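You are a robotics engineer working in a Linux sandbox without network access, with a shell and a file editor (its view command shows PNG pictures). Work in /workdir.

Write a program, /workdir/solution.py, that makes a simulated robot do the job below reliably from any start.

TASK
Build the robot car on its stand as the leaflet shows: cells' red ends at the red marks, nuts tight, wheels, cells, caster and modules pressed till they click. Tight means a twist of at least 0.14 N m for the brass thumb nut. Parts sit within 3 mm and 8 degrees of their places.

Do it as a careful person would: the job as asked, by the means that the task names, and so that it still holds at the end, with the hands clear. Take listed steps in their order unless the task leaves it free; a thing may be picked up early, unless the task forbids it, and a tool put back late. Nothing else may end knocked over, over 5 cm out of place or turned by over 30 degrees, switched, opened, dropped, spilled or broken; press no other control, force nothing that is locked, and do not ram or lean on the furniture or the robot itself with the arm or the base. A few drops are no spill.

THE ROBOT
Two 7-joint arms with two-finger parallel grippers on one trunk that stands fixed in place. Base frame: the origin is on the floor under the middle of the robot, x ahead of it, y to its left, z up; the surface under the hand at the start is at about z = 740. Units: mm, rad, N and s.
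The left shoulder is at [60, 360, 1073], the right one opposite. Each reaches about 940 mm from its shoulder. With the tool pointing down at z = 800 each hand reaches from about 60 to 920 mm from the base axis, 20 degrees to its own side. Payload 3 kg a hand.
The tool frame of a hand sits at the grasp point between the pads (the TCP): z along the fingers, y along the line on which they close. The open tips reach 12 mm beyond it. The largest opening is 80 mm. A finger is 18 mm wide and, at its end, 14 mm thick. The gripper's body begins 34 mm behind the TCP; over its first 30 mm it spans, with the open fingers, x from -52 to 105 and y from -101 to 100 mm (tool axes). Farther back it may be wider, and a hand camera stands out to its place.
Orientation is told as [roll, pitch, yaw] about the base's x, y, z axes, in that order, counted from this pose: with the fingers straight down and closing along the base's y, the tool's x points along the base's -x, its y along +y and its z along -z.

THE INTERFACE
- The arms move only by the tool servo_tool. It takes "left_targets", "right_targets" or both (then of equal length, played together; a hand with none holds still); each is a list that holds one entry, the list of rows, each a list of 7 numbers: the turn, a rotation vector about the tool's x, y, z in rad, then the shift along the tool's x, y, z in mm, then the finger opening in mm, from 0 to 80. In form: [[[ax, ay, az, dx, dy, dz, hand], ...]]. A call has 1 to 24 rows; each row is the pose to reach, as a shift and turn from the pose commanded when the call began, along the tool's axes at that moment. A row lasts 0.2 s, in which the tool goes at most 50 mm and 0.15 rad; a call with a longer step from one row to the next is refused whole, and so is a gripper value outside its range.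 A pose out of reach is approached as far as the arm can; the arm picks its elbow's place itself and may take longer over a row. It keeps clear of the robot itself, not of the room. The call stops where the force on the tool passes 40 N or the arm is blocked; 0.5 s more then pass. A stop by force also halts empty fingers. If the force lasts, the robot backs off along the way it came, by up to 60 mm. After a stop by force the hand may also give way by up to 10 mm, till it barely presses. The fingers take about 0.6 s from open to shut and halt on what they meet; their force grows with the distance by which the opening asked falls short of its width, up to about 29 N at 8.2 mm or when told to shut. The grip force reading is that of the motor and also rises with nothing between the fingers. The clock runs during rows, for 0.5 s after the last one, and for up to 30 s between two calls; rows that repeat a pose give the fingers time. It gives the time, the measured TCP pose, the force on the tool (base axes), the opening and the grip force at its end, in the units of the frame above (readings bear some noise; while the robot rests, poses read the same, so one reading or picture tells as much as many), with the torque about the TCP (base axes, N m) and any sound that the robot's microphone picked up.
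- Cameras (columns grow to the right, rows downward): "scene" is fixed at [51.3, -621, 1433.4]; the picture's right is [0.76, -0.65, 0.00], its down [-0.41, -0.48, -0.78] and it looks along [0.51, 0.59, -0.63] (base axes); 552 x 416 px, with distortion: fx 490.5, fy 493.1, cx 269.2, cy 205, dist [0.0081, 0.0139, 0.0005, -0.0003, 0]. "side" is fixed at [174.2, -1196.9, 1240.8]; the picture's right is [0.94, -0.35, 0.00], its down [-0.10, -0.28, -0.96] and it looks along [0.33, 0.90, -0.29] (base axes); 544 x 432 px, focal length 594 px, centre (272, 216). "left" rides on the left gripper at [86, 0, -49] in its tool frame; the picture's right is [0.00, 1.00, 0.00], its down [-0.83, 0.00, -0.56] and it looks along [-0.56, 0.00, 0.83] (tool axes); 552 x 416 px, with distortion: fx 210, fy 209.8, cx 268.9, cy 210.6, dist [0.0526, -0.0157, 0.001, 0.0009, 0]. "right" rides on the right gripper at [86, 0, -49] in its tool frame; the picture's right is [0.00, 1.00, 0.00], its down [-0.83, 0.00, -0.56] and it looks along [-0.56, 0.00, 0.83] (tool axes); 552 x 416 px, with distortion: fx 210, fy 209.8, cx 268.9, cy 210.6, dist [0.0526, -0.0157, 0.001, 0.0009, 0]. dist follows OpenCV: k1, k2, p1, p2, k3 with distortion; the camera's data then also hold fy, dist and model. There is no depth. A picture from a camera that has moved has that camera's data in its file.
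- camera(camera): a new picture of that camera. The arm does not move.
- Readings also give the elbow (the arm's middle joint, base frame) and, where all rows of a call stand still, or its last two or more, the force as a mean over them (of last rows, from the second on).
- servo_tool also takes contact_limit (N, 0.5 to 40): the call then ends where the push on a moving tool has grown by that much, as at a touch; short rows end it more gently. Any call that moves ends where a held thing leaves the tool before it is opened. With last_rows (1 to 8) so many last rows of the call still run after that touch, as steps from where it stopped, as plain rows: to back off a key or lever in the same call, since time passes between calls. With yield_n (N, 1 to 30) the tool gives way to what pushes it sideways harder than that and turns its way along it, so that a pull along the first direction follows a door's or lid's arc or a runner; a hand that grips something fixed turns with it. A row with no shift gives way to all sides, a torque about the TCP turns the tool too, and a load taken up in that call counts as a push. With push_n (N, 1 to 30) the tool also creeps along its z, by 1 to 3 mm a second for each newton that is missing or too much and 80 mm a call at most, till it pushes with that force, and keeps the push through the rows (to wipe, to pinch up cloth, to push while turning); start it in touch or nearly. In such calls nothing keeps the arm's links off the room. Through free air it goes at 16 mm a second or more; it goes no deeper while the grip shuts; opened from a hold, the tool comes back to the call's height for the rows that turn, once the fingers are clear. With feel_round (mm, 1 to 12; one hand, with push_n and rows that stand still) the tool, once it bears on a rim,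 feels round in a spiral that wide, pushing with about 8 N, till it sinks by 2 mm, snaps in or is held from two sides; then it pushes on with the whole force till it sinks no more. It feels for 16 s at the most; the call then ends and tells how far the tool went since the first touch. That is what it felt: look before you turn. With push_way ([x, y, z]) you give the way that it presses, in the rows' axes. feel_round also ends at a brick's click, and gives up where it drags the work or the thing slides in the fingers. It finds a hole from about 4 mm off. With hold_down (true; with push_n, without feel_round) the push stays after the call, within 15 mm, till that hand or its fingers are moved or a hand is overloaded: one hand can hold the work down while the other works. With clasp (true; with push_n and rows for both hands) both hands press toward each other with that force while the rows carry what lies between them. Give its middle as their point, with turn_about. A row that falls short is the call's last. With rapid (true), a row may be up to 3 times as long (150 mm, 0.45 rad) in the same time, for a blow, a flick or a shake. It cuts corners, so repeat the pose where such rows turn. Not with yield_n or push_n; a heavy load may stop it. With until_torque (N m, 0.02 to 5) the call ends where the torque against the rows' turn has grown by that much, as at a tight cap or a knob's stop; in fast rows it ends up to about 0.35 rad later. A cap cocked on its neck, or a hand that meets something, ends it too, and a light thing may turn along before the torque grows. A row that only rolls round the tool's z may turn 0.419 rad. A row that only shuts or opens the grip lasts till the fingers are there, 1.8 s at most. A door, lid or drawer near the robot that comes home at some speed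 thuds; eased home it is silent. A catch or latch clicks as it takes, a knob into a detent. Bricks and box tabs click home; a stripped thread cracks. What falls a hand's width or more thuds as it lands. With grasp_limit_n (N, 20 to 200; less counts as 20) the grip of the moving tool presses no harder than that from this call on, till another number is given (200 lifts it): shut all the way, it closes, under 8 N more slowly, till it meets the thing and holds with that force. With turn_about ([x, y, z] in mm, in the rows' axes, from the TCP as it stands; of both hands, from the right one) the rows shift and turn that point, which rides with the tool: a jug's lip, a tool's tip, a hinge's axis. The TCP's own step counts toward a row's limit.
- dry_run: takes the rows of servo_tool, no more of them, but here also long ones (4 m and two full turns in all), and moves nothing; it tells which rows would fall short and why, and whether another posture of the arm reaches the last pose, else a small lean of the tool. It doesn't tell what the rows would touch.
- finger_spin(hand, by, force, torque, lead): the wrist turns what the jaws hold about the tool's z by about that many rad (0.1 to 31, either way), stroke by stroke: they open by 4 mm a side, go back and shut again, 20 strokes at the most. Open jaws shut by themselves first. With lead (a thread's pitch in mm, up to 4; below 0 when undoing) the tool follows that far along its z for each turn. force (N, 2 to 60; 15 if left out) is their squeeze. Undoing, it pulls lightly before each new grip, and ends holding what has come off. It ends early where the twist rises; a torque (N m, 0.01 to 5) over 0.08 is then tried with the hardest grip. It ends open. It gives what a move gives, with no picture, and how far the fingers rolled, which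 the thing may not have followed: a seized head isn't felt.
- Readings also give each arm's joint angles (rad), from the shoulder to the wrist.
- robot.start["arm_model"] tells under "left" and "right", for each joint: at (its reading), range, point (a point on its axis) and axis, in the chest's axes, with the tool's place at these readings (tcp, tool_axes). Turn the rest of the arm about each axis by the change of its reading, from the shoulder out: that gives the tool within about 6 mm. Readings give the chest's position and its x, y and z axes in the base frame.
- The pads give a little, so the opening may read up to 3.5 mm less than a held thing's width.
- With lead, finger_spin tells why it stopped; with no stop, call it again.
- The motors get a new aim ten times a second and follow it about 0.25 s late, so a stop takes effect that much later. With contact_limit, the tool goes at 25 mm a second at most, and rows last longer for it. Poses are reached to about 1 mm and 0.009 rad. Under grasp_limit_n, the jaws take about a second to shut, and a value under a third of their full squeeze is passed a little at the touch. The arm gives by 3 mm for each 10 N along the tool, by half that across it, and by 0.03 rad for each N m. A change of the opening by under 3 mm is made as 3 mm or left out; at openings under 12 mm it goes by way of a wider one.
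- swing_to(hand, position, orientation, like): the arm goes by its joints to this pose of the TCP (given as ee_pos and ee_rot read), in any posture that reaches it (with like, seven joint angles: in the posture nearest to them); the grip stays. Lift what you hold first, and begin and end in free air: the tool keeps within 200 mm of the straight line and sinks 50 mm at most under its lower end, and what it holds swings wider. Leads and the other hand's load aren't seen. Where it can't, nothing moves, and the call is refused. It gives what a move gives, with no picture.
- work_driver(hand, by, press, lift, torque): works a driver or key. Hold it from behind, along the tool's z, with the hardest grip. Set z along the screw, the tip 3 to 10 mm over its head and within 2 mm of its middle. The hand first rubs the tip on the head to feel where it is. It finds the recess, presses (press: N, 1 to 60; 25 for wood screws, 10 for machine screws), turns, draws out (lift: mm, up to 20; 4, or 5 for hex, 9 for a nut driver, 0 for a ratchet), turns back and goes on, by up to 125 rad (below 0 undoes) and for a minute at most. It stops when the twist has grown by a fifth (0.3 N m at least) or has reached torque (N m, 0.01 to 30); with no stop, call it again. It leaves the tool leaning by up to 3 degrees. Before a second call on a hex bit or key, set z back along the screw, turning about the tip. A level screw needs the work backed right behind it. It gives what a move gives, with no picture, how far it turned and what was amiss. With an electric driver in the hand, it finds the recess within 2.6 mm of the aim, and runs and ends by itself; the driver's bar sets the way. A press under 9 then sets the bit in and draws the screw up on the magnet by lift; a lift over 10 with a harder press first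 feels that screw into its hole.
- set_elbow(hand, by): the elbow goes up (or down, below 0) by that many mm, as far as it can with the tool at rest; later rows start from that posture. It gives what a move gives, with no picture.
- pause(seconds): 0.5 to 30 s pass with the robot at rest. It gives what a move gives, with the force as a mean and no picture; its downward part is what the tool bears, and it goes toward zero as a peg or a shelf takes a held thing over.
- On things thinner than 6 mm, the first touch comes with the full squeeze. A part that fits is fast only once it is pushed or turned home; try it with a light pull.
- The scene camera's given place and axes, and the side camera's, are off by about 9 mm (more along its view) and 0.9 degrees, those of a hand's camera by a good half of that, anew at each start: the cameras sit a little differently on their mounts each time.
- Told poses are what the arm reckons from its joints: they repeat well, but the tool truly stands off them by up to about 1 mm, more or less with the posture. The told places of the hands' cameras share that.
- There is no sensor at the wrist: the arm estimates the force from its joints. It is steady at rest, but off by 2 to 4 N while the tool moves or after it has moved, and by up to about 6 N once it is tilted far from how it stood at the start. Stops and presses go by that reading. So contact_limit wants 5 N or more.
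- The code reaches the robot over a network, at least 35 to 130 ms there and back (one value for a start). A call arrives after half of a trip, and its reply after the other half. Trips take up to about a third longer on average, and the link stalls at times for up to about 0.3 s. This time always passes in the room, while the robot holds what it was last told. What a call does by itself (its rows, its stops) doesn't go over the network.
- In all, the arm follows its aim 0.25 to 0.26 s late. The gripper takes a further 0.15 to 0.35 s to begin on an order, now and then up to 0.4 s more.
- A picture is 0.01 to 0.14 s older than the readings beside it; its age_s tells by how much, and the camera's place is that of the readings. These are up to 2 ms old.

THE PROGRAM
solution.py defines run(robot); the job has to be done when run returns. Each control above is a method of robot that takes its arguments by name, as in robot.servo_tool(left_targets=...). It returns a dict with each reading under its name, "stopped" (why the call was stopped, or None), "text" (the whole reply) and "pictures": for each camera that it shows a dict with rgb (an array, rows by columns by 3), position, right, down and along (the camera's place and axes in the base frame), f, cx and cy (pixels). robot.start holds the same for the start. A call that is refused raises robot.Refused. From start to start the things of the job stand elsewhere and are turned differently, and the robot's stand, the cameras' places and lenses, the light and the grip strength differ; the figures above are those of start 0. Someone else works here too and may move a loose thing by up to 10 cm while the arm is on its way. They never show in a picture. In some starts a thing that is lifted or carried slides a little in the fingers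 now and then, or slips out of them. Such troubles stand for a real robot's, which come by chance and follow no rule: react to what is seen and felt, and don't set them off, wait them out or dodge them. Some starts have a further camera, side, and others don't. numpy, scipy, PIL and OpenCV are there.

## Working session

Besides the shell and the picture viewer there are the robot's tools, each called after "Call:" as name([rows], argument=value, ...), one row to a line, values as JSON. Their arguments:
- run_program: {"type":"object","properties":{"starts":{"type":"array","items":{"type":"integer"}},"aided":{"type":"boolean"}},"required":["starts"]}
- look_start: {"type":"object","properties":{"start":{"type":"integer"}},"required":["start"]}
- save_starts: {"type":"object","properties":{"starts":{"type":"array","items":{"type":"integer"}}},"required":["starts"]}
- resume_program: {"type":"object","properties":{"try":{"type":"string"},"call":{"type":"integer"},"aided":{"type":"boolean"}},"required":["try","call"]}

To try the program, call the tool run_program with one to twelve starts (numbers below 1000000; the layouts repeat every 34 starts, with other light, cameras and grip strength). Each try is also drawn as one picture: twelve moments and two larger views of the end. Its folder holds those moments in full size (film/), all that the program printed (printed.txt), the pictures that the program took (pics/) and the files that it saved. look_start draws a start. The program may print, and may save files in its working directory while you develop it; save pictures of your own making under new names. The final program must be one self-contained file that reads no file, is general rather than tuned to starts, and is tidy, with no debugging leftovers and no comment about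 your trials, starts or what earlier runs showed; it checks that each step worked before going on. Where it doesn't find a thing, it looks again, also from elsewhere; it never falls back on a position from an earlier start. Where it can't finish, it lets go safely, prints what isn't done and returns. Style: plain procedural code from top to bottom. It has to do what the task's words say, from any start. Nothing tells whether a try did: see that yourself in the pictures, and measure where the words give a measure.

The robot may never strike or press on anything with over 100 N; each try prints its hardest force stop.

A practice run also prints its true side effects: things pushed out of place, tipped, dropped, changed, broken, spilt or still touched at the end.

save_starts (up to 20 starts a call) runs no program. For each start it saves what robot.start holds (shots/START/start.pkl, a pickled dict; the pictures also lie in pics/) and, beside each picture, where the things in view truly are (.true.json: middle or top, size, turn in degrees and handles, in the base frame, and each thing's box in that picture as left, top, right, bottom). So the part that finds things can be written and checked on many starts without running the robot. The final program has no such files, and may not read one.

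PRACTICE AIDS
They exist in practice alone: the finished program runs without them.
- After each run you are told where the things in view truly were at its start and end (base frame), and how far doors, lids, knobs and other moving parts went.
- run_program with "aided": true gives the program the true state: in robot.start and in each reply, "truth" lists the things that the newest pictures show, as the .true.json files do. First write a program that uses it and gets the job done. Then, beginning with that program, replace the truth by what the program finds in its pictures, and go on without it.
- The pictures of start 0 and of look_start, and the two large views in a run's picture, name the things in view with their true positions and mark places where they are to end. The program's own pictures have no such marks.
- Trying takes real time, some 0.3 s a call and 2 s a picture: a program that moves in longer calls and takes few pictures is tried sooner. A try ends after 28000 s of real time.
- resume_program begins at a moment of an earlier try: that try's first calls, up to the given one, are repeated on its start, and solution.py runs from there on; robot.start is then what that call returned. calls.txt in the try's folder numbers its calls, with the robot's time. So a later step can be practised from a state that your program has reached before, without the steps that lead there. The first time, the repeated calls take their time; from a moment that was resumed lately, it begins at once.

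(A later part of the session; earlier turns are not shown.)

```bash
cd /workdir; cat src/f_plan.py
```

```text
# ---------------------------------------------------------------- choosing grips

# The grips in which a part is fitted: the line the pads close on, the part's width there, the height of the point between them,
# the places to choose from (along the part's x, and how low the fingertips go), and groups of leans of the tool.
UPRIGHT = [(0, 7, -7, 14, -14, 21, -21)]
GRIPS = {
    "caster": (X, 17.9, 11, [(0, 5.8)], [(0, 12, -12, 22, -22), (40, 36, 44), (-57, -53, -61)]),
    "cell": (Y, 17.8, 0, [(0, -3), (-11, -3), (11, -3), (-20, -3), (20, -3)], UPRIGHT),
    "motor": (Y, 19, 0, [(6, 4.5), (14, 4.5), (22, 4.5)], UPRIGHT),
    "wheel": (X, 57.7, 11, [(0, 1.8)], [(33, 30, 27), (90, 80, 70), (-90, -80, -70)]),
    "deck": (Y, 58, 0, [(-30, -3), (-30, 1.5), (-52, -3), (-78, -3), (-97, 0)], UPRIGHT),
    "nut": (X, 21.3, 10, [(0, 7.5)], UPRIGHT),
    "servo": (Y, 31, 25, [(0, 13.5)], UPRIGHT),
    "controller": (Y, 52.6, 10, [(-6, 7.2)], UPRIGHT),
    "radio": (X, 18, 20, [(0, 10)], UPRIGHT),
    "buzzer": (X, 13.6, 14, [(0, 8.5)], UPRIGHT),
    "lamp": (Y, 11.9, 15, [(0, 8.5)], UPRIGHT),
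    "driver": (Y, 21.7, 20, [(2.2, 12)], UPRIGHT),
    "sonar": (Y, 44.9, 20, [(2, 14)], UPRIGHT),
}
# Where it can be held to fetch it or turn it over: point, closing line, width.
HOLDS = {
    "caster": [((0, 0, 13), X, 17.9), ((0, 0, 1.5), X, 27.8), ((0, 0, -10), X, 18.7), ((0, 0, -1), Z, 35.3)],
    "cell": [((0, 0, 0), Y, 17.8), ((-22, 0, 0), Y, 17.8), ((22, 0, 0), Y, 17.8), ((0, 0, 0), X, 64.6)],
    "motor": [((8, 0, 0), Y, 19), ((8, 0, 0), Z, 22), ((0, 0, 0), X, 63.8), ((-14, 0, 0), Y, 17.8)],
    "wheel": [((0, 0, 10), X, 57.7), ((0, 22, 9.6), Z, 19.6)],
    "deck": [((-30, 0, 4), Y, 58), ((-70, 0, 4), Y, 58), ((49, 0, 4), Y, 58)],
    "nut": [((0, 0, 10), X, 21.3), ((0, 0, 7), Z, 14)],
    "servo": [((0, 0, 17), Y, 31), ((0, 0, 14), X, 12), ((0, 0, 17), Z, 33.9)],
    "controller": [((-6, 0, 10), Y, 52.6), ((0, 0, 6), X, 66.6)],
    "radio": [((0, 0, 18), X, 18), ((0, 0, 17), Y, 6.3), ((0, 0, 16.4), Z, 32.8)],
    "buzzer": [((0, 0, 14), X, 13.6), ((0, 0, 14), Y, 13.6), ((0, 0, 9.5), Z, 19)],
    "lamp": [((-2.7, 0, 14.5), X, 17.3), ((0, 0, 14.5), Y, 11.9), ((0, 0, 10.5), Z, 20.9)],
    "driver": [((2.2, 0, 20), Y, 21.7), ((0, 0, 10), Y, 51.6), ((0, 0, 10), X, 48), ((2.2, 0, 23), X, 19.8)],
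    "sonar": [((2, 0, 20), Y, 44.9), ((2, 0, 14.5), Z, 28.9), ((-1.5, 0, 20), X, 13.6)],
}
HOMES = {"caster": spin(X, 66), "wheel": spin(X, 90)}
HOLD_LEANS = (0, 10, -10, 20, -20, 27, -30, 30, 32, -40, -46, -49, -51)
RISE = 60


def hand_pose(point, closing, up, lean):
    """A tool pose with its pads on a point. It comes from above and leans about the closing line, camera down for a lean over 0."""
    down = closing * (up @ closing) - up
    down = down / length(down)
    return frame(point, np.c_[np.cross(closing, down), closing, down]) @ spin(Y, -lean) @ shift(z=-3.4)


def opening_for(kind, width, skew=0):
    """How far the fingers stand open as they come down round a part."""
    return min(80, width + (13 if kind == "caster" else 8) + skew // 3)


def lowest_tip(tool, up, opening):
    return (carry(tool, tip_corners(opening)) @ up).min()


def twins(kind, pose, rolls=(0,)):
    """The poses in which a part looks the same. Those of a round part offer a level grip, or one rolled by so many degrees."""
    if kind not in ROUND:
        return [pose @ spin(Z, turn) for turn in range(0, 360, SYMMETRY.get(kind, 360))]
    axis, closing, up = ROUND[kind], GRIPS[kind][0], pose[2, :3]
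    if abs(up @ axis) > 0.9:
        return [pose @ spin(axis, turn) for turn in range(0, 360, 15)]
    level = np.degrees(np.arctan2(-up @ closing, up @ np.cross(axis, closing)))
    poses = [pose @ spin(axis, level + half + roll) for roll in rolls for half in (0, 180)]
    return [pose for pose in poses if kind != "cell" or pose[2, 2] > 0]


def floor_at(world, kind, place):
    """The height of what a part at this place would rest on."""
    if kind == "deck" and "board" not in world:
        return TABLE + 18
    on_board = "board" in world and depth_in(placed(world["board"]["pose"], MODELS["board"][0]), np.r_[place[:2], TABLE + 3]) < 0
    return TABLE + (0 if not on_board else 18 if kind == "deck" else 6)


def ranked_poses(world, arm, tools, openings, cloud, extra=0.0, back=None, rise=RISE):
    """Goes through the tool poses that can be reached with room to spare, the cheap ones first: (cost, index, the posture above)."""
    tools = np.array(tools).reshape(-1, 4, 4)
    openings, extra = (np.broadcast_to(values, len(tools)) for values in (openings, extra))
    for pose in world.get("shunned", []):
        extra = extra + 6 * ((np.linalg.norm(tools[:, :3, 3] - pose[:3, 3], axis=1) < 12) & ((tools * pose)[:, :3, :3].sum((1, 2)) > 2.99))
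    least = extra + 4 * ramp(wrist_reach(arm, tools), 740, LONGEST)
    queue = [k for k in np.flatnonzero(wrist_reach(arm, tools) < LONGEST) if table_gaps(tools[k:k + 1], openings[k]) >= 1]
    queue.sort(key=lambda k: least[k])
    ready = []
    while queue or ready:
        batch = {}
        while queue and len(batch) < 10 and not (ready and ready[0][0] < least[queue[0]] + 1):
            k = queue.pop(0)
            gap = np.inf
            for way in [0 * Z, 25 * Z] if back is None else [0 * Z, back, back + 25 * Z]:
                gap = min(gap, hand_gap(world, frame(way) @ tools[k], openings[k], cloud)) if gap >= 1 else gap
            if gap >= 1:
                batch[k] = extra[k] + 6 * ramp(gap, 4, 1) + ramp(gap, 15, 4)
        if batch:
            found = zip(batch, *postures(world, arm, tools[list(batch)], cloud, rise))
            ready = sorted(ready + [(batch[k] + cost, k, joints) for k, cost, joints in found if cost < np.inf], key=lambda option: option[0])
        elif ready:
            yield ready.pop(0)


def best_pose(*arguments, **options):
    return next(ranked_poses(*arguments, **options), (np.inf, None, None))


def seat_of(step):
    return step["host"]["pose"] @ step["seat"]


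def cloud_without(world, thing):
    return cloud_of([other for other in world["things"] if other is not thing and other["state"] not in ("held", "lost")])


def on_car(world, thing):
    """Whether a part lies on the car or against it."""
    car = cloud_of([other for other in world["things"] if other["state"] == "fitted" and other is not thing])
    return bool(cKDTree(car).query(cloud_of([thing])[1::3], distance_upper_bound=5)[0].min() < 4)


def fitting_grips(step):
    """The tool poses, in the part's axes, by which it can be put into its seat; each with its cost."""
    closing, width, height, places, leans = GRIPS[step["kind"]]
    up = (-step["way"] @ seat_of(step)[:3, :3]).round()
    signs = (1,) if step["kind"] in ROUND and step["kind"] != "cell" else (1, -1)
    for (k, (x, level)), group, sign in itertools.product(enumerate(places), leans, signs):
        for lean in group:
            grip = hand_pose((x, 0, height), sign * closing, up, lean)
            yield frame(up * (level - lowest_tip(grip, up, width))) @ grip, 0.25 * abs(lean - group[0]) + k


def seat_options(world, step, arm, grip, cloud):
    """The best way for a hand to stand at the seat: (cost, the seat's twin in its host's axes, posture)."""
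    kind = step["kind"]
    seats = twins(kind, seat_of(step), step.get("rolls", (0,)))
    tools = [frame(-step["way"] * step["short"]) @ twin @ grip for twin in seats]
    back = -step["way"] * (step["depth"] + 10) if step["way"][2] == 0 else None
    cost, k, joints = best_pose(world, arm, tools, GRIPS[kind][1] + 4, cloud, 6 * np.abs([tool[2, 1] for tool in tools]), back)
    return cost, None if k is None else inverse(step["host"]["pose"]) @ seats[k], joints


def plan_fitting(world, thing, step):
    """The best way to take a part from where it lies straight to its seat, or None."""
    kind, best = thing["kind"], {"cost": np.inf}
    cloud, without, width = cloud_without(world, None), cloud_without(world, thing), GRIPS[thing["kind"]][1]
    poses = twins(kind, thing["pose"]) if kind in ROUND else [thing["pose"]]
    options = [(pose, grip, cost + 30 * abs((pose @ grip)[2, 1])) for grip, cost in fitting_grips(step) for pose in poses]
    for arm in world["arms"].values():
        tried = set()
        for take, k, above in ranked_poses(world, arm, [pose @ grip for pose, grip, _ in options], opening_for(kind, width), cloud,
                                           np.array([cost for _, _, cost in options])):
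            pose, grip, _ = options[k]
            if take >= best["cost"] - 1:
                break
            if id(grip) not in tried:
                tried.add(id(grip))
                put, seat, over = seat_options(world, step, arm, grip, without)
                if take + put < best["cost"]:
                    best = {"cost": take + put, "arm": arm, "pose": pose, "grip": grip, "width": width, "askew": False,
                            "opening": opening_for(kind, width), "above": above, "seat": seat, "over": over}
    return best if "arm" in best else None


def free_spots(world, thing):
    """Clear places on the robot's side of the car, with the cost of each. A part that has been moved about goes to a new one."""
    car, moves = world["car"]["pose"][:2, 3], thing.get("spots", [])
    grid = np.array([(x, y) for x in np.arange(max(400, car[0] - 340), car[0] - 100, 15) for y in np.arange(-420, 421, 15)])
    room = cKDTree(cloud_without(world, thing)[::4, :2]).query(grid)[0] - radius_of(thing["kind"])
    costs = 12 * ramp(room, 110, 25) + 8 * ramp(np.linalg.norm(grid - car + (40, 0), axis=1), 220, 160)
    costs += np.abs(grid - (470, np.clip(thing["pose"][1, 3], -80, 80))).sum(1) / 50 + 6 * ramp(np.abs(grid[:, 1]), 200, 400)
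    costs += sum(8 * ramp(np.linalg.norm(grid - spot, axis=1), 150, 50) for spot in moves) * (len(moves) > 1)
    spots = []
    for k in np.argsort(costs):
        if len(spots) < 6 and room[k] > 25 and all(length(grid[k] - other) > 60 for other, _ in spots):
            spots.append((grid[k], costs[k] - costs.min()))
    return spots


def standing_goal(kind, rest, grip, opening):
    """A pose on the table near to a way of resting, in which a hand with this grip clears the table; and how far it is tipped."""
    rests = [twin for twin in twins(kind, rest)[:4] if abs((twin @ grip)[2, 1]) < 0.35 and (twin @ grip)[2, 2] < 0]
    for tilt, twin in itertools.product((0, 3, -3, 6, -6, 9, -9, 12, -12), rests):
        goal = resting(kind, spin((twin @ grip)[:3, 1], tilt) @ twin, (0, 0), 0, TABLE)
        if table_gaps((shift(z=0.5) @ goal @ grip)[None], opening)[0] >= 1.2:
            return goal, abs(tilt)
    return None, None


def spot_options(world, arm, grip, opening, goal, spots, cloud):
    """The best spot and heading at which to put a part down: (cost, its pose there, posture)."""
    goals = [shift(*spot) @ spin(Z, yaw) @ goal for spot, _ in spots for yaw in range(0, 360, 30)]
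    cost, k, over = best_pose(world, arm, [shift(z=0.6) @ place @ grip for place in goals], opening, cloud, np.repeat([cost for _, cost in spots], 12))
    return cost, None if k is None else goals[k], over


def holding_grips(world, thing, rest):
    """The ways to take hold of a part so that it can be put down to rest in a given way.

    With no way given it is put down as it lay, and then the hand may also come askew.
    """
    kind, heights = thing["kind"], cloud_of([thing])[1:, 2]
    levels = [floor_at(world, kind, middle_at(thing)) + 1.5, heights.min() + 1.5, heights.min() + 0.35 * np.ptp(heights)]
    levels += [heights.max() - 6] * on_car(world, thing)
    upright = kind in ROUND and abs(thing["pose"][2, :3] @ ROUND[kind]) > 0.9
    skews = [(0, 0)] if rest is not None else list(itertools.product((0,) if upright else (0, 12, -12, 24, -24, 36, -36), (0, 8, -8, 15, -15)))
    for pose in twins(kind, thing["pose"]) if kind in ROUND else [thing["pose"]]:
        for (k, (point, closing, width)), sign, (yaw, roll) in itertools.product(enumerate(HOLDS[kind]), (1,) if upright else (1, -1), skews):
            line, opening = sign * pose[:3, :3] @ closing, opening_for(kind, width, abs(yaw) + abs(roll))
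            if abs(line[2]) > 0.45 or abs(roll) * width > 400 or abs(yaw) * width > 1300:
                continue
            line = (spin(Z, yaw) @ spin(np.cross(line, Z), roll))[:3, :3] @ line
            for lean in HOLD_LEANS:
                tool = hand_pose(carry(pose, point), line, Z, lean)
                for higher, lift in enumerate(np.unique(np.maximum(0, levels - lowest_tip(tool, Z, opening)).round())):
                    grip = inverse(pose) @ shift(z=lift) @ tool
                    goal, tilt = (resting(kind, pose, (0, 0), 0, TABLE), 0) if rest is None else standing_goal(kind, rest, grip, opening)
                    if goal is not None:
                        yield {"cost": 0.04 * abs(lean) + 0.5 * tilt + 0.2 * abs(yaw) + 0.4 * abs(roll) + 0.7 * k + 3 * higher, "pose": pose,
                               "grip": grip, "width": width, "opening": opening, "askew": bool(yaw or roll), "goal": goal}


def plan_setting(world, thing, rest):
    """The best way to put a part down on a free spot so that it rests in a given way, or None."""
    options, best = list(holding_grips(world, thing, rest)), {"cost": np.inf}
    cloud, without, spots = cloud_without(world, None), cloud_without(world, thing), free_spots(world, thing)
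    tools = [option["pose"] @ option["grip"] for option in options]
    openings, costs = (np.array([option[key] for option in options]) for key in ("opening", "cost"))
    for arm in world["arms"].values():
        for take, k, above in itertools.islice(ranked_poses(world, arm, tools, openings, cloud, costs), 6):
            if take >= best["cost"] - 2:
                break
            put, goal, over = spot_options(world, arm, options[k]["grip"], openings[k], options[k]["goal"], spots, without)
            if take + put < best["cost"]:
                best = dict(options[k], cost=take + put, arm=arm, above=above, goal=goal, over=over)
    return best if "arm" in best else None


def better_rests(thing):
    """The ways of resting that leave a part no farther from the one it is fitted from, the nearest first."""
    kind, home = thing["kind"], thing.get("home", HOMES.get(thing["kind"], LEVEL))
    rests = [rest for rest, _, _ in KINDS[kind][1] if tilt_between(kind, rest, home) < tilt_between(kind, thing["pose"], home) + 12]
    return sorted(rests, key=lambda rest: tilt_between(kind, rest, home) + 0.1 * tilt_between(kind, rest, thing["pose"]))


def plan_fetch(world, thing):
    """To a free spot, and turned toward its way of being fitted as far as that can be done with ease."""
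    best = None
    for rest in better_rests(thing) + [None]:
        setting = plan_setting(world, thing, rest)
        if setting and (not best or setting["cost"] < best["cost"] - 8):
            best = setting
        if best and best["cost"] < 14:
            break
    return best


def plan_move(world, thing, step):
    """Straight to the seat if that can be done with ease, else to a free spot first."""
    if on_car(world, thing):
        return plan_fetch(world, thing) or plan_fitting(world, thing, step)
    fitting = plan_fitting(world, thing, step)
    if fitting and (fitting["cost"] < 16 or "spots" in thing and fitting["cost"] < 16 + 8 * len(thing["spots"])):
        return fitting
    setting = plan_fetch(world, thing)
    return setting if setting and (not fitting or setting["cost"] < fitting["cost"] - 4) else fitting


def plan_press(world, thing, step):
    """The best way to set the shut fingertips on the middle of a part that lies in its seat: (arm, posture above, tool pose), or None."""
    way, points = step["way"], carry(seat_of(step), SKINS[thing["kind"]])
    middle = carry(seat_of(step), middle_of(MODELS[thing["kind"]]))
    near = points[np.linalg.norm(np.cross(points - middle, way), axis=1) < 9.5]
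    spot = middle + way * ((near - middle) @ way).min()
    tools = []
    for closing, lean in itertools.product((X, Y, -X, -Y), (0, 8, -8, 16, -16, 24, -24, 50, -50, 60, -60)):
        tool = hand_pose(np.zeros(3), closing, Z, lean)
        tip = carry(tool, (0, 0, 12.3))
        if tool[:3, 2] @ way > 0.7:
            tools.append(frame(spot - tip - way * ((carry(tool, tip_corners(0)) - tip) @ way).max()) @ tool)
    costs = np.array([0.2 * np.degrees(np.arccos(min(1, tool[:3, 2] @ way))) + 2 * abs(tool[0, 1]) for tool in tools])
    options = [(*best_pose(world, arm, tools, 0, cloud_without(world, thing), costs + 2 * is_parked(arm), -20 * way), arm) for arm in world["arms"].values()]
    cost, k, above, arm = min(options, key=lambda option: option[0])
    return None if cost == np.inf else (arm, above, tools[k])


def in_the_way(world, step):
    """The loose things that lie where a part has to pass on its way into its seat."""
    seats = [frame(-step["way"] * back) @ seat_of(step) for back in (0, step["depth"] + 5)]
    swept = cKDTree(np.concatenate([carry(seat, SKINS[step["kind"]]) for seat in seats]))
    return [thing for thing in world["things"] if thing["state"] == "loose" and swept.query(cloud_of([thing]))[0].min() < 2.5]


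def shut_in_later(world, steps):
    """The loose parts that could not be reached any more once the car has grown, or that lie in the way of others."""
    future, parts, early = dict(world, things=list(world["things"])), {"chassis": world["car"]}, []
    for step in steps:
        step = dict(step, host=parts[step["host"]])
        early += in_the_way(future, step)
        thing = next_part(future, step)
        if thing and length(middle_at(thing) - middle_at(world["car"])) < 230 and step["host"] is not world["car"]:
            plan = plan_move(future, thing, step)
            if plan is None or plan["cost"] > 15 or plan["askew"]:
                early.append(thing)
        parts[step["name"]] = {"kind": step["kind"], "pose": seat_of(step), "state": "fitted"}
        future["things"] = [other for other in future["things"] + [parts[step["name"]]] if other is not thing and all(other is not e for e in early)]
    return early


def next_part(world, step):
    """Of the parts that would do for a step, the nearest; for a motor, the one that lies the right way up."""
    seat = seat_of(step)
    parts = [thing for thing in world["things"] if thing["kind"] == step["kind"] and thing["state"] == "loose"]
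    return min(parts, default=None, key=lambda thing: length(middle_at(thing) - seat[:3, 3])
               + 10 * (thing["kind"] == "motor") * tilt_between("motor", thing["pose"], seat))
```

```bash
cd /workdir; cat src/g_move.py src/h_track.py
```

```text
# ---------------------------------------------------------------- moving and looking

class Setback(Exception):
    """Something did not go as planned, and the step has to be taken up anew."""


class Failure(Exception):
    """The job can't be carried on."""


def note(world, reply):
    """Takes in the robot's readings, the clicks that it heard, and the loss of a part from the fingers."""
    world["clicks"] += sum(line.count("snap") + line.count("click") for line in reply["text"].splitlines() if line.startswith("heard"))
    for side, arm in world["arms"].items():
        turn = Rotation.from_euler("xyz", reply[side + "_ee_rot"]).as_matrix() @ DOWN
        arm.update(tool=frame(reply[side + "_ee_pos"], turn), joints=np.array(reply[side + "_joint angles"]),
                   opening=reply[side + "_finger_gap"], force=np.array(reply[side + "_force"]))
    for arm in world["arms"].values():
        thing = arm["load"]
        if thing and arm["opening"] < thing["width"] - 5:
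            arm["load"] = None
            thing.update(pose=arm["tool"] @ thing["in hand"], state="lost", sure=False)
            raise Setback("it slipped out of the fingers")
    return reply


def order(world, control, **arguments):
    try:
        return note(world, getattr(world["robot"], control)(**arguments))
    except world["robot"].Refused as refusal:
        raise Setback(f"the robot refused: {refusal}") from None


def play(world, arm, rows, **options):
    rows = [[float(value) for value in row] for row in rows]
    return order(world, "servo_tool", **{arm["side"] + "_targets": [rows]}, **options)


def glide(world, arm, goal, pace=35, **options):
    """Moves the tool along a straight line, by so many mm a row."""
    while True:
        move = inverse(arm["tool"]) @ goal
        whole = np.r_[turn_of(move), move[:3, 3]]
        count = int(max(length(whole[3:]) / pace, length(whole[:3]) / 0.12)) + 1
        rows = [[*(whole * min(k, count) / count), arm["order"]] for k in range(1, min(count + 2, 25))]
        reply = play(world, arm, rows, **options)
        if count < 24 or reply["stopped"]:
            return reply


def settle(world, arm, goal):
    """Glides to a pose, and once or twice more while the tool stands off it."""
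    for _ in range(3):
        glide(world, arm, goal, pace=20)
        move = inverse(arm["tool"]) @ goal
        if length(move[:3, 3]) < 0.45 and length(turn_of(move)) < 0.008:
            break


def has_room(world, arm, tool, opening, cloud):
    """Whether the hand can stand in a pose without touching anything."""
    return min(hand_gap(world, tool, opening, cloud), table_gaps(tool[None], opening)[0]) > 0 and wrist_reach(arm, tool[None])[0] < LONGEST + 1


def lift(world, arm, height, pace=20):
    return glide(world, arm, shift(z=height) @ arm["tool"], pace)


def set_fingers(world, arm, opening):
    opening = min(opening, 80.0)
    if opening != arm["order"] or opening > arm["opening"] + 2:
        arm["order"] = opening
        play(world, arm, [[0, 0, 0, 0, 0, 0, opening]] * 3)


def stages(arm, start, end):
    """Splits a swing till the tool keeps near the straight line in each part."""
    places = chain(arm, np.linspace(start, end, 9))[0][:, :3, 3]
    astray = np.linalg.norm(places - np.linspace(places[0], places[-1], 9), axis=1).max()
    if astray < 130 and places[:, 2].min() > min(places[0, 2], places[-1, 2]) - 30:
        return [end]
    return stages(arm, start, (start + end) / 2) + stages(arm, (start + end) / 2, end)


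def swing_by(world, arm, joints):
    """One swing by the joints. Tells whether the robot took it on."""
    tool = chain(arm, joints[None])[0][0]
    orientation = Rotation.from_matrix(tool[:3, :3] @ DOWN).as_euler("xyz")
    try:
        reply = world["robot"].swing_to(hand=arm["side"], position=tool[:3, 3].tolist(), orientation=orientation.tolist(), like=joints.tolist())
    except world["robot"].Refused:
        return False
    if note(world, reply)["stopped"]:
        raise Setback("the arm was stopped on its way")
    return True


def swing(world, arm, joints):
    """Takes the arm to a posture, clear of everything; the other arm makes room first."""
    other = other_arm(world, arm)
    if joints is not arm["parked"] and not is_parked(other):
        swing(world, other, other["parked"])
    for _ in range(6):
        way = route(world, arm, joints, cloud_without(world, None))
        if way is None:
            break
        postures_on_way = [stage for start, end in zip([arm["joints"]] + way, way) for stage in stages(arm, start, end)]
        refused = next((stage for stage in postures_on_way if not swing_by(world, arm, stage)), None)
        if refused is None:
            return order(world, "pause", seconds=0.5)
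        for tool in chain(arm, np.linspace(arm["joints"], refused, 9)[1:4])[0]:
            glide(world, arm, tool, contact_limit=20)
    raise Setback("no clear way for the arm")


def picture_from(world, arm):
    return world["robot"].camera(camera=arm["side"])["pictures"][arm["side"]]


def look(world, arm):
    """A view from the hand's camera. What the hand holds counts as part of the hand."""
    view = dict(view_of(picture_from(world, arm), arm["tool"], arm["mount"], arm["opening"]), tool=arm["tool"])
    if arm["load"]:
        view["hand"].append((MODELS[arm["load"]["kind"]], inverse(arm["mount"]) @ arm["load"]["in hand"]))
    return view


def load_of(arm):
    return arm["load"] and (arm["load"]["kind"], arm["load"]["in hand"])


def two_views(world, arm, point):
    """A view of a point and, if there is room to step aside, a second one, so that its distance can be told."""
    views = [look(world, arm)]
    cloud = cloud_without(world, None)
    tools = np.array([shift(80 * np.cos(angle), 80 * np.sin(angle), 10) @ arm["tool"] for angle in np.arange(12) * np.pi / 6])
    joints, reached = solve_joints(arm, tools, np.tile(arm["joints"], (len(tools), 1)))
    rays = np.array([carry(inverse(tool @ arm["mount"]), point) for tool in [arm["tool"], *tools]])
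    ranges = np.linalg.norm(rays, axis=1)
    angles = np.arccos(rays[1:] @ rays[0] / ranges[1:] / ranges[0])
    shown = (rays[1:, 1] < 0.05 * rays[1:, 2]) & (rays[1:, 1] > -0.75 * rays[1:, 2])
    for k in np.argsort(-angles / ranges[1:] * np.where(shown, 1, 0.1)):
        if reached[k] and arm_gaps(world, arm, joints[k:k + 1], cloud)[0] > 10 and np.abs(joints[k] - arm["joints"]).max() < 0.55:
            if all(hand_gap(world, frame(share * (tools[k] - arm["tool"])[:3, 3]) @ arm["tool"], arm["opening"], cloud[::2], load_of(arm)) > 10
                   for share in (0.5, 1)):
                home = arm["tool"]
                glide(world, arm, tools[k])
                views.append(look(world, arm))
                glide(world, arm, home)
                break
    return views


def look_at(world, point, distance, cost_of):
    """Two views of a point from about this distance, by whichever hand gets there most easily; none if neither can.

    cost_of tells how bad it is to look in a given direction.
    """
    tools = []
    for yaw, pitch in itertools.product(range(0, 360, 30), (10, 25, -30)):
        tool = spin(Z, yaw) @ spin(Y, pitch) @ frame(turn=DOWN)
        tools.append(frame(point - carry(tool @ DESIGN_MOUNT, (0, -0.2 * distance, distance))) @ tool)
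    cloud, options = cloud_without(world, None), []
    for arm in world["arms"].values():
        turns = np.array([length(turn_of(inverse(arm["tool"]) @ tool)) + cost_of((tool @ DESIGN_MOUNT)[:3, 2]) for tool in tools])
        options.append((*best_pose(world, arm, tools, 80, cloud, turns + 2 * is_parked(arm), rise=0), arm))
    cost, _, joints, arm = min(options, key=lambda option: option[0])
    if cost == np.inf:
        return []
    set_fingers(world, arm, 80)
    swing(world, arm, joints)
    return two_views(world, arm, point)


# ---------------------------------------------------------------- keeping track of the things

COUNTS = {kind: 2 if kind in ("motor", "wheel", "cell", "lamp", "nut") else 1 for kind in KINDS}
STATIONS = [("right", 450, -130, 960, 0, 0), ("right", 450, -420, 960, 0, 0), ("right", 740, -420, 960, 0, 0),
            ("right", 700, -130, 980, 0, 10), ("right", 580, 0, 980, 0, 10),
            ("left", 450, 280, 960, 0, 0), ("left", 700, 260, 980, 0, 10), ("left", 640, 250, 960, 70, 10), ("left", 500, 250, 960, 90, 10)]


def middle_at(thing):
    return carry(thing["pose"], middle_of(MODELS[thing["kind"]]))


def drawn(things):
    return [(MODELS[thing["kind"]], thing["pose"]) for thing in things if thing["kind"] != "board" and thing["state"] not in ("held", "lost")]


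def neighbours(world, thing):
    """The other things that may hide a thing or touch its outline."""
    return drawn([other for other in world["things"] if other is not thing and length(middle_at(other) - middle_at(thing)) < 250])


def on_table(world, place):
    if "car" not in world:
        return 450 < place[0] < 900 and abs(place[1]) < 300
    x, y, _ = carry(inverse(world["car"]["pose"]), place)
    return room_gaps(world, np.r_[place[:2], TABLE + 10][None])[0] > -5 and place[0] > 250 and y > -600 and (abs(y) > 53 or abs(x + 24) > 88)


def settled(world, kind, pose):
    """A found pose, set to the way of resting that it is close to."""
    rest = min((rest for rest, _, _ in KINDS[kind][1]), key=lambda rest: tilt_between(kind, rest, pose))
    middle = carry(pose, middle_of(MODELS[kind]))
    floor = floor_at(world, kind, middle)
    if kind == "chassis":
        return frame(pose[:3, 3]) @ spin(Z, heading(pose[:2, 0]))
    if tilt_between(kind, rest, pose) > 7 or abs(carry(pose, SKINS[kind])[:, 2].min() - floor) > 3:
        return pose
    up = rest[2, :3]
    if kind in ROUND:
        axis = ROUND[kind]
        up = (up @ axis) * axis + length(np.cross(up, axis)) * np.cross(axis, np.cross(pose[2, :3], axis)) / length(np.cross(pose[2, :3], axis))
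    pose = frame(turn=np.cross(pose[:3, :3] @ up, Z)) @ pose
    return resting(kind, pose, middle, 0, floor)


def find(world, kind, views, allowed, thing=None):
    """Looks for a part outside what the other known things cover. Gives how clearly the views show one, and its pose."""
    frees = [clear_of(view, drawn([other for other in world["things"] if other is not thing])) for view in views]
    quality, pose = search(kind, views, frees, allowed, functools.partial(floor_at, world), thing and thing["pose"])
    log("find", kind, quality)
    return quality, None if pose is None else settled(world, kind, pose)


def enter(world, kind, pose, state):
    """Adds a thing to what is known."""
    world["things"].append({"kind": kind, "pose": pose, "state": state})
    return world["things"][-1]


def note_board(world, deck):
    """The wooden board lies under the deck where that is first found."""
    if "board" not in world:
        world["board"] = enter(world, "board", deck, "fixed")


def take_stock(world, views):
    """Finds the chassis, the leaflet and then the parts, as far as the views show them."""
    for kind, count in COUNTS.items():
        for _ in range(count):
            quality, pose = find(world, kind, views, functools.partial(on_table, world))
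            if kind == "chassis":
                if quality < 0.55:
                    return
                world["car"] = enter(world, kind, pose, "fitted")
                world["leaflet"] = find_leaflet(views, [clear_of(view, drawn(world["things"])) for view in views], pose)
            elif quality < 0.55:
                enter(world, kind, world["car"]["pose"] @ shift(-20, 300 if kind in ("deck", "cell", "caster") else -300), "lost")
            else:
                enter(world, kind, pose, "loose")
                if kind == "deck":
                    note_board(world, pose)


def survey(world, higher):
    """Looks the table over with both hands' cameras, and learns from the same pictures how these sit on the hands."""
    shots = {side: [] for side in world["arms"]}
    for side, x, y, z, yaw, pitch in STATIONS:
        arm = world["arms"][side]
        tool = shift(x, y, z + higher) @ spin(Z, yaw) @ spin(Y, pitch) @ frame(turn=DOWN)
        swing(world, arm, postures(world, arm, tool[None], cloud_of([]), 0)[1][0])
        shots[side].append((picture_from(world, arm), arm["tool"]))
    views = []
    for side, arm in world["arms"].items():
        arm["mount"] = mount_from([picture for picture, _ in shots[side]], arm["opening"])[0]
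        views += [view_of(picture, tool, arm["mount"], arm["opening"]) for picture, tool in shots[side]]
    take_stock(world, views)


def spot_again(world, thing, views, radius):
    """Looks for a loose part within a radius of where it was. It counts as lost if it isn't there."""
    kind, last, middle = thing["kind"], thing["pose"], middle_at(thing)
    if on_car(world, thing):
        quality, pose = judge_near(kind, [last], views, neighbours(world, thing))
        log("near", quality)
    else:
        quality, pose = find(world, kind, views, lambda place: length((place - middle)[:2]) < radius, thing)
    if quality < 0.5:
        thing.update(state="lost", sure=False)
        return False
    if kind == "lamp":
        pose = min((pose @ turn for turn in LAMP_TURNS), key=lambda pose: angle_between(kind, pose, last))
    thing.update(pose=pose, state="loose", sure=thing.get("sure") and angle_between(kind, pose, last) < 25)
    return True


def look_closely(world, thing):
    """Makes sure how a part lies. Only its bulb tells a lamp's ends and sides apart, so that is looked at from where the bulb shows."""
    kind, views = thing["kind"], []
    for _ in range(3):
        axes = thing["pose"][:3, :3] * (kind == "lamp")
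        views = look_at(world, middle_at(thing), 110 + radius_of(kind), lambda way: 15 * abs(way @ axes[:, 2]) + 10 * max(0, -way @ axes[:, 0])
                        + 3 * sum(max(0, way @ view["camera"][:3, 2]) for view in views) + 3 * way[2]) + views
        if not views or not spot_again(world, thing, views[:2], 40):
            break
        turns = LAMP_TURNS if kind == "lamp" else [LEVEL]
        poses = [refine(world, thing, views, (2, 2, 0.6, 1, 1, 4), turn=turn)[0] for turn in turns]
        ratings = np.array([rating(kind, pose, views, neighbours(world, thing)) for pose in poses])
        thing["pose"] = poses[ratings.argmax()]
        log("closely", ratings * 10)
        show(views, thing, [])
        if (ratings > ratings.max() - 0.04).sum() == 1:
            break
    thing["sure"] = thing["state"] == "loose"


def fallen(world, thing):
    """The pose of a part that has dropped straight down from where it was last."""
    others = neighbours(world, thing)
    drops = (shift(z=-drop) @ thing["pose"] for drop in range(0, 400, 3))
    return shift(z=4) @ next(pose for pose in drops if buried(thing["kind"], pose, others) > 0)


def look_for_change(world, thing):
    """Looks at the car again from where its seat was measured, for a part that has fallen onto it."""
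    arm, joints, earlier, seat = thing["seen before"]
    set_fingers(world, arm, 80)
    swing(world, arm, joints)
    views = []
    for before in earlier:
        if has_room(world, arm, before["tool"], 80, cloud_without(world, None)):
            settle(world, arm, before["tool"])
            views.append(look(world, arm))
            views[-1]["changed"] = changes(views[-1], before)
    others = drawn(world["things"])
    found = search_among(thing["kind"], views, others, lambda place: length((place - seat[:3, 3])[:2]) < 220, [seat, fallen(world, thing)])
    log("change", found[0], found[1])
    show(views + earlier, {"kind": thing["kind"], "pose": found[1]}, [])
    return found


def hunt(world, thing):
    """Goes over the car and the table from close by, outward from where a part was last seen, till it shows."""
    kind, last, car = thing["kind"], middle_at(thing), world["car"]["pose"][:3, 3]
    best = look_for_change(world, thing) if "seen before" in thing and length((last - car)[:2]) < 220 else (0.0, None)
    table = [car + (x, y, -PLATE) for x in (-250, -70, 110) for y in range(-480, 481, 192)]
    stations = [(place, -Z) for place in [np.r_[last[:2], TABLE]] + sorted(table, key=lambda place: length(place - last))]
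    stations[7:7] = [(car + (-24, 0, 0) - 50 * way, way) for way in (X, Y, -Y, -X)]
    for place, way in stations:
        if best[0] > 0.68:
            break
        views = look_at(world, place, 200, lambda direction: 12 * (1 - direction @ way))
        if views:
            best = best_of([best, find(world, kind, views, functools.partial(on_table, world), thing)])
            if way[2] == 0 and best[0] < 0.68:
                quality, pose = search_among(kind, views, drawn(world["things"]), lambda place: length(place - car) < 150, [])
                log("among", quality)
                best = best_of([best, (quality - 0.12, pose)])
            show(views, {"kind": kind, "pose": shift(*place) if best[1] is None else best[1]}, [])
    if best[0] < 0.5:
        raise Failure(f"the {kind} can't be found")
    thing.update(pose=settled(world, kind, best[1]), state="loose", sure=False)
    if kind == "deck":
        note_board(world, thing["pose"])


def refine(world, thing, views, slack, sigmas=(1.5, 1.2, 1, 1), turn=LEVEL):
    """A thing's pose, fitted closely to the views, and how well it agrees with them."""
    ground = carry(thing["pose"], SKINS[thing["kind"]])[:, 2].min()
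    return fit(MODELS[thing["kind"]], thing["pose"] @ turn, views, slack, sigmas, neighbours(world, thing), ground=ground)


def is_gone(world, thing, view):
    """Whether a view shows that a thing is not where it is thought to be."""
    score, share = match(view, clear_of(view, []), thing["kind"], thing["pose"], 1)[0], in_sight(view, thing["kind"], thing["pose"], neighbours(world, thing))
    log("there", score, share)
    return share > 0.6 and score < 0.4


def locate_host(world, host, views):
    """Measures where the car, which has some play on its stand, and the part that takes the next one are, as the working hand sees them."""
    fitted = [thing for thing in world["things"] if thing["state"] == "fitted"]
    base = next((thing for thing in fitted if thing["kind"] == "deck"), world["car"])
    level = frame((*base["pose"][:2, 3], TABLE + PLATE + POST * (base["kind"] == "deck"))) @ spin(Z, heading(base["pose"][:2, 0]))
    pose, agreement = fit(MODELS[base["kind"]], base["pose"], views, (3, 3, 0.5, 0.06, 0.06, 1.5), (2, 1.5, 1.2, 1, 1), neighbours(world, base),
                          prior=level, ground=TABLE)
    change = pose @ inverse(base["pose"])
    log("base", agreement, inverse(base["pose"]) @ pose, pose[:3, 3])
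    for thing in fitted:
        thing["pose"] = change @ thing["pose"]
    if host is not base:
        before = host["pose"]
        host["pose"], agreement = refine(world, host, views, (0.3, 0.3, 0.3, 0.4, 0.4, 0.4))
        log("host", agreement, inverse(before) @ host["pose"])


def in_hand(arm, view, pose, slack=(2, 0.7, 2, 0.7, 6, 0.7), sigmas=(2.5, 2, 1.5, 1.2, 1, 1)):
    """The held part fitted to a view: its pose in the hand and how well it agrees."""
    kind = arm["load"]["kind"]
    seen, agreement = fit(MODELS[kind], pose, [dict(view, camera=arm["mount"], hand=view["hand"][:1])], slack, sigmas)
    return same_twin(kind, seen, pose), agreement


def locate_load(arm, view):
    """Measures how the held part sits in the hand.

    One camera tells distance poorly, but with the same error each time, so slides are told against a picture taken at the grip.
    """
    load = arm["load"]
    seen, agreement = in_hand(arm, view, load["in hand"] @ inverse(load["gripped"]) @ load["first seen"])
    if agreement < load["first agreement"] - 0.1:
        slides = [shift(x, 0, z) @ spin(Y, turn) for x, z, turn in itertools.product((0, 3, -3), (0, 3, 6), (0, 10, -10))]
        seen, agreement = max((in_hand(arm, view, slide @ load["first seen"]) for slide in slides), key=lambda found: found[1])
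    then, now = (project(view["lens"], carry(inverse(arm["mount"]) @ pose, SKINS[load["kind"]][::5])) for pose in (load["first seen"], seen))
    pixels = np.linalg.norm(now - then, axis=1).mean()
    start = seen @ inverse(load["first seen"]) @ load["gripped"] if pixels > 2 else load["gripped"]
    load["in hand"], tight = in_hand(arm, view, start, (0.15, 0.7, 0.5, 0.7, 1.5, 0.7), (1.2, 1, 1))
    log("load", agreement, "px", pixels, rel(load["kind"], seen, load["first seen"]), "tight", tight, rel(load["kind"], load["in hand"], load["gripped"]))
```

```bash
cd /workdir; cat dev/dbg.py; cat dev/d0.py; cat dev/t37.py; cat dev/lint.py; cat dev/lg.sh; cat dev/sv.py
```

```text
# ================================================================ DEV ONLY
import pickle, time, json, os, glob, traceback
np.set_printoptions(precision=1, suppress=True, linewidth=200)
class D: calls = 0; n = 0; t = 0; name = 'start'; cpu0 = time.process_time(); real0 = time.time(); file = None; k = 0
def fmt(a):
    if isinstance(a, np.ndarray) and a.shape == (4, 4): return '[' + ' '.join(f'{v:.1f}' for v in a[:3, 3]) + ' | ' + ' '.join(f'{v:.1f}' for v in np.degrees(turn_of(a))) + ']'
    if isinstance(a, np.ndarray): return '(' + ' '.join(f'{v:.1f}' for v in a.ravel()) + ')'
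    if isinstance(a, float): return f'{a:.2f}'
    return str(a)
def log(*a):
    if D.file is None: D.file = open('log.txt', 'a')
    D.file.write(f'{D.calls} ' + ' '.join(fmt(x) for x in a) + '\n'); D.file.flush()
def rel(kind, a, b): m = middle_of(MODELS[kind]); return frame(carry(a, m) - carry(b, m), (a @ inverse(b))[:3, :3])
def lean_of(T): return np.degrees(np.arccos(np.clip(-T[2, 2], -1, 1))) * np.sign(-T[2, 0])
def log_plan(step, p):
    end = p['goal'] if 'goal' in p else step['host']['pose'] @ p['seat']
    log('PLAN', 'set' if 'goal' in p else 'fit', p['arm']['side'], 'ASKEW' * p['askew'], f"lean {lean_of(p['pose'] @ p['grip']):.0f}>{lean_of(end @ p['grip']):.0f} w {p['width']} cost {p['cost']:.0f}", p['pose'][:3, 3], end[:3, 3])
def slim(v): return {'rgb': v['rgb'].astype(np.uint8), 'camera': v['camera'], 'lens': (v['lens']['matrix'], v['lens']['dist']), 'opening': v.get('opening'), 'hand': [(next((k for k, m in MODELS.items() if m is h[0]), None), h[1]) for h in v['hand']]}
def kind_of(m): return next(k for k, x in MODELS.items() if x is m)
def show(views, thing, others):
    D.n += 1; log('show', D.n)
    pickle.dump({'views': [slim(v) for v in views], 'items': [(thing['kind'], thing['pose'])] + [(kind_of(m), p) for m, p in others], 'name': D.name}, open(f'show{D.n:03d}.pk', 'wb'))
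def show_load(views, arm):
    show([dict(v, camera=arm['mount'], hand=v['hand'][:1]) for v in views], {'kind': arm['load']['kind'], 'pose': arm['load']['in hand']}, [])
_view_of = view_of
def view_of(picture, tool, mount, opening): return dict(_view_of(picture, tool, mount, opening), opening=opening)
_take_stock = take_stock
def take_stock(world, views):
    D.n += 1; pickle.dump({'views': [slim(v) for v in views], 'items': [], 'name': 'stock'}, open(f'show{D.n:03d}.pk', 'wb'))
    _take_stock(world, views); log('stock', D.n, {k: c - sum(t['kind'] == k for t in world['things']) for k, c in COUNTS.items() if c != sum(t['kind'] == k for t in world['things'])})
class Stop(BaseException): pass
def checkpoint(world, step):
    D.name = step['name']; D.k += 1
    log(f'=== {D.name} t={D.t:.0f} cpu={time.process_time() - D.cpu0:.0f} real={time.time() - D.real0:.0f}')
    pickle.dump(({k: v for k, v in world.items() if k != 'robot'}, D.t, D.calls), open(f'world_{D.calls:04d}.pk', 'wb'))
    if CONFIG.get('until') == D.name: raise Stop()
class Spy:
    def __init__(s, robot): s.robot = robot; s.start = robot.start; s.Refused = robot.Refused
    def __getattr__(s, name):
        def call(**kw):
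            t0 = time.time()
            try: r = getattr(s.robot, name)(**kw)
            except s.Refused as e: log('REFUSED', name, str(e)[:300]); D.calls += CONFIG.get('count_refused', 0); raise
            D.calls += 1; D.t = r.get('t', D.t)
            with open('texts.txt', 'a') as f: f.write(f"{D.calls} {name} real={time.time() - t0:.1f} pics={list(r.get('pictures', {}))} { {k: v for k, v in kw.items() if 'targets' not in k and k not in ('like', 'position', 'orientation')} } {r.get('text')!r}\n")
            if r.get('stopped') and 'contact_limit' not in kw: log('STOPPED', name, r['stopped'])
            for line in (r.get('text') or '').split('\n'):
                if any(w in line.lower() for w in ('sound', 'click', 'thud', 'heard', 'microphone')): log('SOUND', line[:200])
            return r
        return call
CONFIG = json.load(open('/workdir/dev/config.json'))
_begin, _run, _steps = begin, run, leaflet_steps
def leaflet_steps(): return [s for s in _steps() if s['name'] not in CONFIG.get('skip', [])]
def begin(robot):
    if robot.start['t'] < 0.5: return _begin(robot)
    best = None
    for folder in CONFIG['resume']:
        for f in glob.glob(f'/workdir/runs/{folder}/world_*.pk'):
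            w, t, calls = pickle.load(open(f, 'rb'))
            e = abs(t - robot.start['t']) + sum(np.abs(a['joints'] - robot.start[h + '_joint angles']).sum() * 100 for h, a in w['arms'].items())
            if best is None or e < best[0]: best = (e, w, calls, f)
    log('resumed', best[3], best[0]); w = best[1]; D.calls = best[2]; D.t = robot.start['t']; w['robot'] = robot; w.setdefault('clicks', 0); note(w, robot.start); return w
def run(robot):
    try: _run(Spy(robot))
    except Stop: pass
    except Exception: log(traceback.format_exc()); print(traceback.format_exc()[-700:])
    log(f'END t={D.t:.0f} cpu={time.process_time() - D.cpu0:.0f} real={time.time() - D.real0:.0f}')
import sys,glob,pickle,time,json
for f in sorted(glob.glob('/workdir/src/*.py')): exec(compile(open(f).read(),f,'exec'))
LOG=[]
def log(*a): LOG.append(a)
np.set_printoptions(precision=2,suppress=True,linewidth=170)
N=frame((86,0,-49),Rotation.from_matrix(np.array([[0,1,0],[-.8268,0,-.5625],[-.5625,0,.8268]]).T).as_matrix())
def load(s,pat):
    return [pickle.load(open(f,'rb')) for f in sorted(glob.glob(f'/workdir/runs/010_start{s}/*{pat}.pkl'))]
def truth(s): return json.load(open(f'/workdir/shots/{s%34}/pics/000_scene.true.json'))['things']
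from scipy.spatial.transform import Rotation as Rot
MOUNTS=pickle.load(open('/workdir/dev/mounts.pkl','rb'))
def V(s,pat): return [dict(view_of(p,frame(*p['tool']),MOUNTS[s,p['hand']],p['gap']),p=p) for p in load(s,pat)]
def tile(ims,out,W=1900):
    rows=[];cur=[]
    for i in ims:
        if cur and sum(c.shape[1] for c in cur)+i.shape[1]>W: rows.append(cur);cur=[]
        cur.append(i)
    rows.append(cur);R=[]
    W=max(sum(c.shape[1] for c in r) for r in rows)
    for r in rows:
        h=max(c.shape[0] for c in r);a=np.zeros((h,W,3),np.uint8);x=0
        for c in r: a[:c.shape[0],x:x+c.shape[1]]=c;x+=c.shape[1]
        R.append(a)
    cv2.imwrite('/workdir/v/'+out+'.png',np.vstack(R))
def overlay(v,things,z=4,margin=10,win=None,text=None,lines=True):
    lens=v['lens'];items=items_in(v,*things[0],things[1:])
    if win is None: win=window_of(lens,carry(items[0][1],corners_of(items[0][0])),margin)
    img=v['rgb'][win[1]:win[3],win[0]:win[2]]
    if not img.size: return np.zeros((10,10,3),np.uint8)
    img=(255*(np.clip(cv2.resize(img,None,fx=z,fy=z,interpolation=cv2.INTER_CUBIC),0,255)/255)**0.7).astype(np.uint8)
    ys,xs=np.mgrid[:img.shape[0],:img.shape[1]]
    uv=np.stack([(xs+0.5+0.5)/z-0.5+win[0],(ys+0.5+0.5)/z-0.5+win[1]],-1)
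    fl=cv2.undistortPoints(uv.reshape(-1,1,2),lens['matrix'],lens['dist']).reshape(1,*xs.shape,2)
    M=lens['matrix'].copy();M[:2,2]=(M[:2,2]-win[:2]+0.5)*z-0.5;M[0,0]*=z;M[1,1]*=z
    L=dict(matrix=M,dist=lens['dist'],rays=np.stack([fl[...,0],fl[...,1],np.ones(fl.shape[:3])]).astype(np.float32),size=np.array(xs.shape[::-1]))
    lab=draw(L,items,np.r_[0,0,L['size']],1)['label'][0]
    e=np.zeros(lab.shape,bool);e[1:]|=lab[1:]!=lab[:-1];e[:,1:]|=lab[:,1:]!=lab[:,:-1]
    if lines: img[e]=(img[e]*0.35+np.array([0,255,60])*0.65).astype(np.uint8)
    img=img[::-1,::-1,::-1].copy()
    if text: cv2.putText(img,text,(2,11),0,.38,(0,0,0),3);cv2.putText(img,text,(2,11),0,.38,(0,255,255),1)
    return img
def mkworld(s):
    st=pickle.load(open(f'/workdir/shots/{s}/start.pkl','rb'));arms={h:arm_from(st,h) for h in('left','right')}
    th=[{'kind':k,'pose':T,'state':'fixed' if k=='chassis' else 'loose'} for k,T in pickle.load(open(f'/workdir/dev/things{s}.pkl','rb'))]
    th.append({'kind':'board','pose':th[1]['pose'].copy(),'state':'fixed'})
    w={'arms':arms,'things':th,'car':th[0],'leaflet':pickle.load(open(f'/workdir/dev/leaf{s}.pkl','rb'))}
    w['board']=th[-1]
    th[1]['pose']=settled({},'deck',th[1]['pose']);th[-1]['pose']=th[1]['pose'].copy()
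    for t in th[:-1]: t['pose']=settled(w,t['kind'],t['pose'])
    for h,a in arms.items():
        a['opening']=80.;a['tool']=frame((330,330*a['sign'],1080),np.diag([-1.,1,-1]));a['joints']=solve_joints(a,a['tool'][None],a['at'][None])[0][0]
    return w
from d0 import *
import re
def state(folder,ck,call):
    w,_,_=pickle.load(open(f'/workdir/runs/{folder}/world_{ck:04d}.pk','rb'))
    line=[l for l in open(f'/workdir/runs/{folder}/texts.txt') if l.startswith(f'{call} ')][0]
    r={'text':''}
    for k,v in re.findall(r'((?:left|right)_[a-z_ ]+): (\[[^\]]*\]|[-\d.]+)',line): r[k]=json.loads(v)
    note(w,r);return w
if __name__=='__main__':
    w=state('020_start40',71,107);arm=w['arms']['left'];print(arm['range'],arm['parked'])
    cell=[t for t in w['things'] if t['kind']=='cell'];cell=min(cell,key=lambda t:length(t['pose'][:2,3]-(632,235)))
    cell['pose']=frame((417,242,748.9))@spin(Z,-60)
    step=dict(leaflet_steps()[1],host=w['car']);plan=plan_fitting(w,cell,step)
    print(plan['above'],plan['over'],arm['joints'])
    cell.update({'state':'held','in hand':inverse(plan['grip'])});arm['load']=cell
    cloud=cloud_of([t for t in w['things'] if t is not cell])
    print(route(w,arm,plan['over'],cloud))
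    joints=np.linspace(arm['joints'],plan['over'],12);tools=chain(arm,joints)[0]
    print(tools[:,:3,3].T,arm_gaps(w,arm,joints,cloud),table_gaps(tools,17),[round(hand_gap(w,t,17,cloud[::3],load_of(arm))) for t in tools],sep='\n')
import ast,builtins,sys
src=open(sys.argv[1]).read();t=ast.parse(src)
names={n.id for n in ast.walk(t) if isinstance(n,ast.Name) and isinstance(n.ctx,(ast.Store,ast.Del))}|{n.name for n in ast.walk(t) if isinstance(n,(ast.FunctionDef,ast.ClassDef))}|{a.asname or a.name for n in ast.walk(t) if isinstance(n,(ast.Import,ast.ImportFrom)) for a in n.names}|{n.arg for n in ast.walk(t) if isinstance(n,ast.arg)}|{n.name for n in ast.walk(t) if isinstance(n,ast.ExceptHandler)}|set(dir(builtins))
used={n.id for n in ast.walk(t) if isinstance(n,ast.Name) and isinstance(n.ctx,ast.Load)}
print('undefined',used-names)
top={n.name for n in t.body if isinstance(n,ast.FunctionDef)}|{x.id for n in t.body if isinstance(n,ast.Assign) for y in n.targets for x in ast.walk(y) if isinstance(x,ast.Name)}
print('unused',top-used)
defs={n.name:n for n in t.body if isinstance(n,ast.FunctionDef)}
for f in defs.values():
    loc={n.id for n in ast.walk(f) if isinstance(n,ast.Name) and isinstance(n.ctx,ast.Store)}|{n.arg for n in ast.walk(f) if isinstance(n,ast.arg)}
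    u={n.id for n in ast.walk(f) if isinstance(n,ast.Name) and isinstance(n.ctx,ast.Load)}
    free=u-loc-top-set(dir(builtins))-{a.asname or a.name for n in ast.walk(t) if isinstance(n,(ast.Import,ast.ImportFrom)) for a in n.names}-{n.name for n in ast.walk(t) if isinstance(n,(ast.ClassDef,ast.ExceptHandler))}-{n.name for n in ast.walk(f) if isinstance(n,ast.FunctionDef)}
    if free: print('free',f.name,free)
    called={n.func.id for n in ast.walk(f) if isinstance(n,ast.Call) and isinstance(n.func,ast.Name)}
    if loc&called&top: print('shadow',f.name,loc&called&top)
    if loc-u-{'_'}: print('unused local',f.name,loc-u-{'_'})
    for c in ast.walk(f):
        if isinstance(c,ast.Call) and isinstance(c.func,ast.Name) and c.func.id in defs and c.func.id not in loc and not any(isinstance(a,ast.Starred) for a in c.args):
            d=defs[c.func.id].args;n=len(c.args)+len([k for k in c.keywords if k.arg in [a.arg for a in d.args]])
            if (n>len(d.args) and not d.vararg) or n<len(d.args)-len(d.defaults): print('args',f.name,c.func.id,c.lineno)
#!/bin/bash
# lg.sh run "step name" [max lines] [skip]
awk -v s="=== $2 t=" 'index($0,"===")>0 {on=index($0,s)>0} on' /workdir/runs/$1/log.txt | grep -vE "find |there |SOUND.*snap$|show " | sed 's/STOPPED servo_tool stopped in row [0-9]* (.* hand): //; s/stopped in row [0-9]* (.* hand): //; s/; the commanded pose is now the measured one//; s/-0\.0/0/g; s/0\.0 /0 /g' | grep -v "^[0-9]* it sank and" | tail -n +${4:-1} | head -${3:-60} | cut -c1-${W:-190}
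# sv.py folder n[:views] ... [-z zoom] [-m margin] [-raw]
from d0 import *
def unslim(v):
    M,dist=v['lens'];lens=lens_of({'f':M[0,0],'fy':M[1,1],'cx':M[0,2],'cy':M[1,2],'dist':dist,'rgb':v['rgb']})
    hand=[(MODELS[k] if k else finger_models(round(v['opening'],1)),p) for k,p in v['hand']]
    free=np.ones(v['rgb'].shape[:2],bool);free[int(project(lens,carry(v['hand'][0][1],(18,0,-37)))[0,1]):]=False
    return {'lens':lens,'rgb':v['rgb'].astype(np.float32),'camera':v['camera'],'hand':hand,'open':free,'opening':v['opening']}
def shown(folder,n):
    d=pickle.load(open(f'/workdir/runs/{folder}/show{int(n):03d}.pk','rb'))
    return [unslim(v) for v in d['views']],d['items'],d['name']
if __name__=='__main__':
    a=sys.argv[2:];z=3;m=14;raw=False;ims=[]
    if '-z' in a: i=a.index('-z');z=int(a[i+1]);del a[i:i+2]
    if '-m' in a: i=a.index('-m');m=int(a[i+1]);del a[i:i+2]
    if '-raw' in a: a.remove('-raw');raw=True
    for x in a:
        folder=sys.argv[1]
        if '/' in x: folder,x=x.split('/')
        n,_,sel=x.partition(':');vs,items,name=shown(folder,n)
        for k,v in enumerate(vs):
            if sel and str(k) not in sel: continue
            ims.append(overlay(v,[(MODELS[kk],p) for kk,p in items],z,m,text=f'{n}:{k} {name}',lines=not raw))
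    tile(ims,'s',1500)
```

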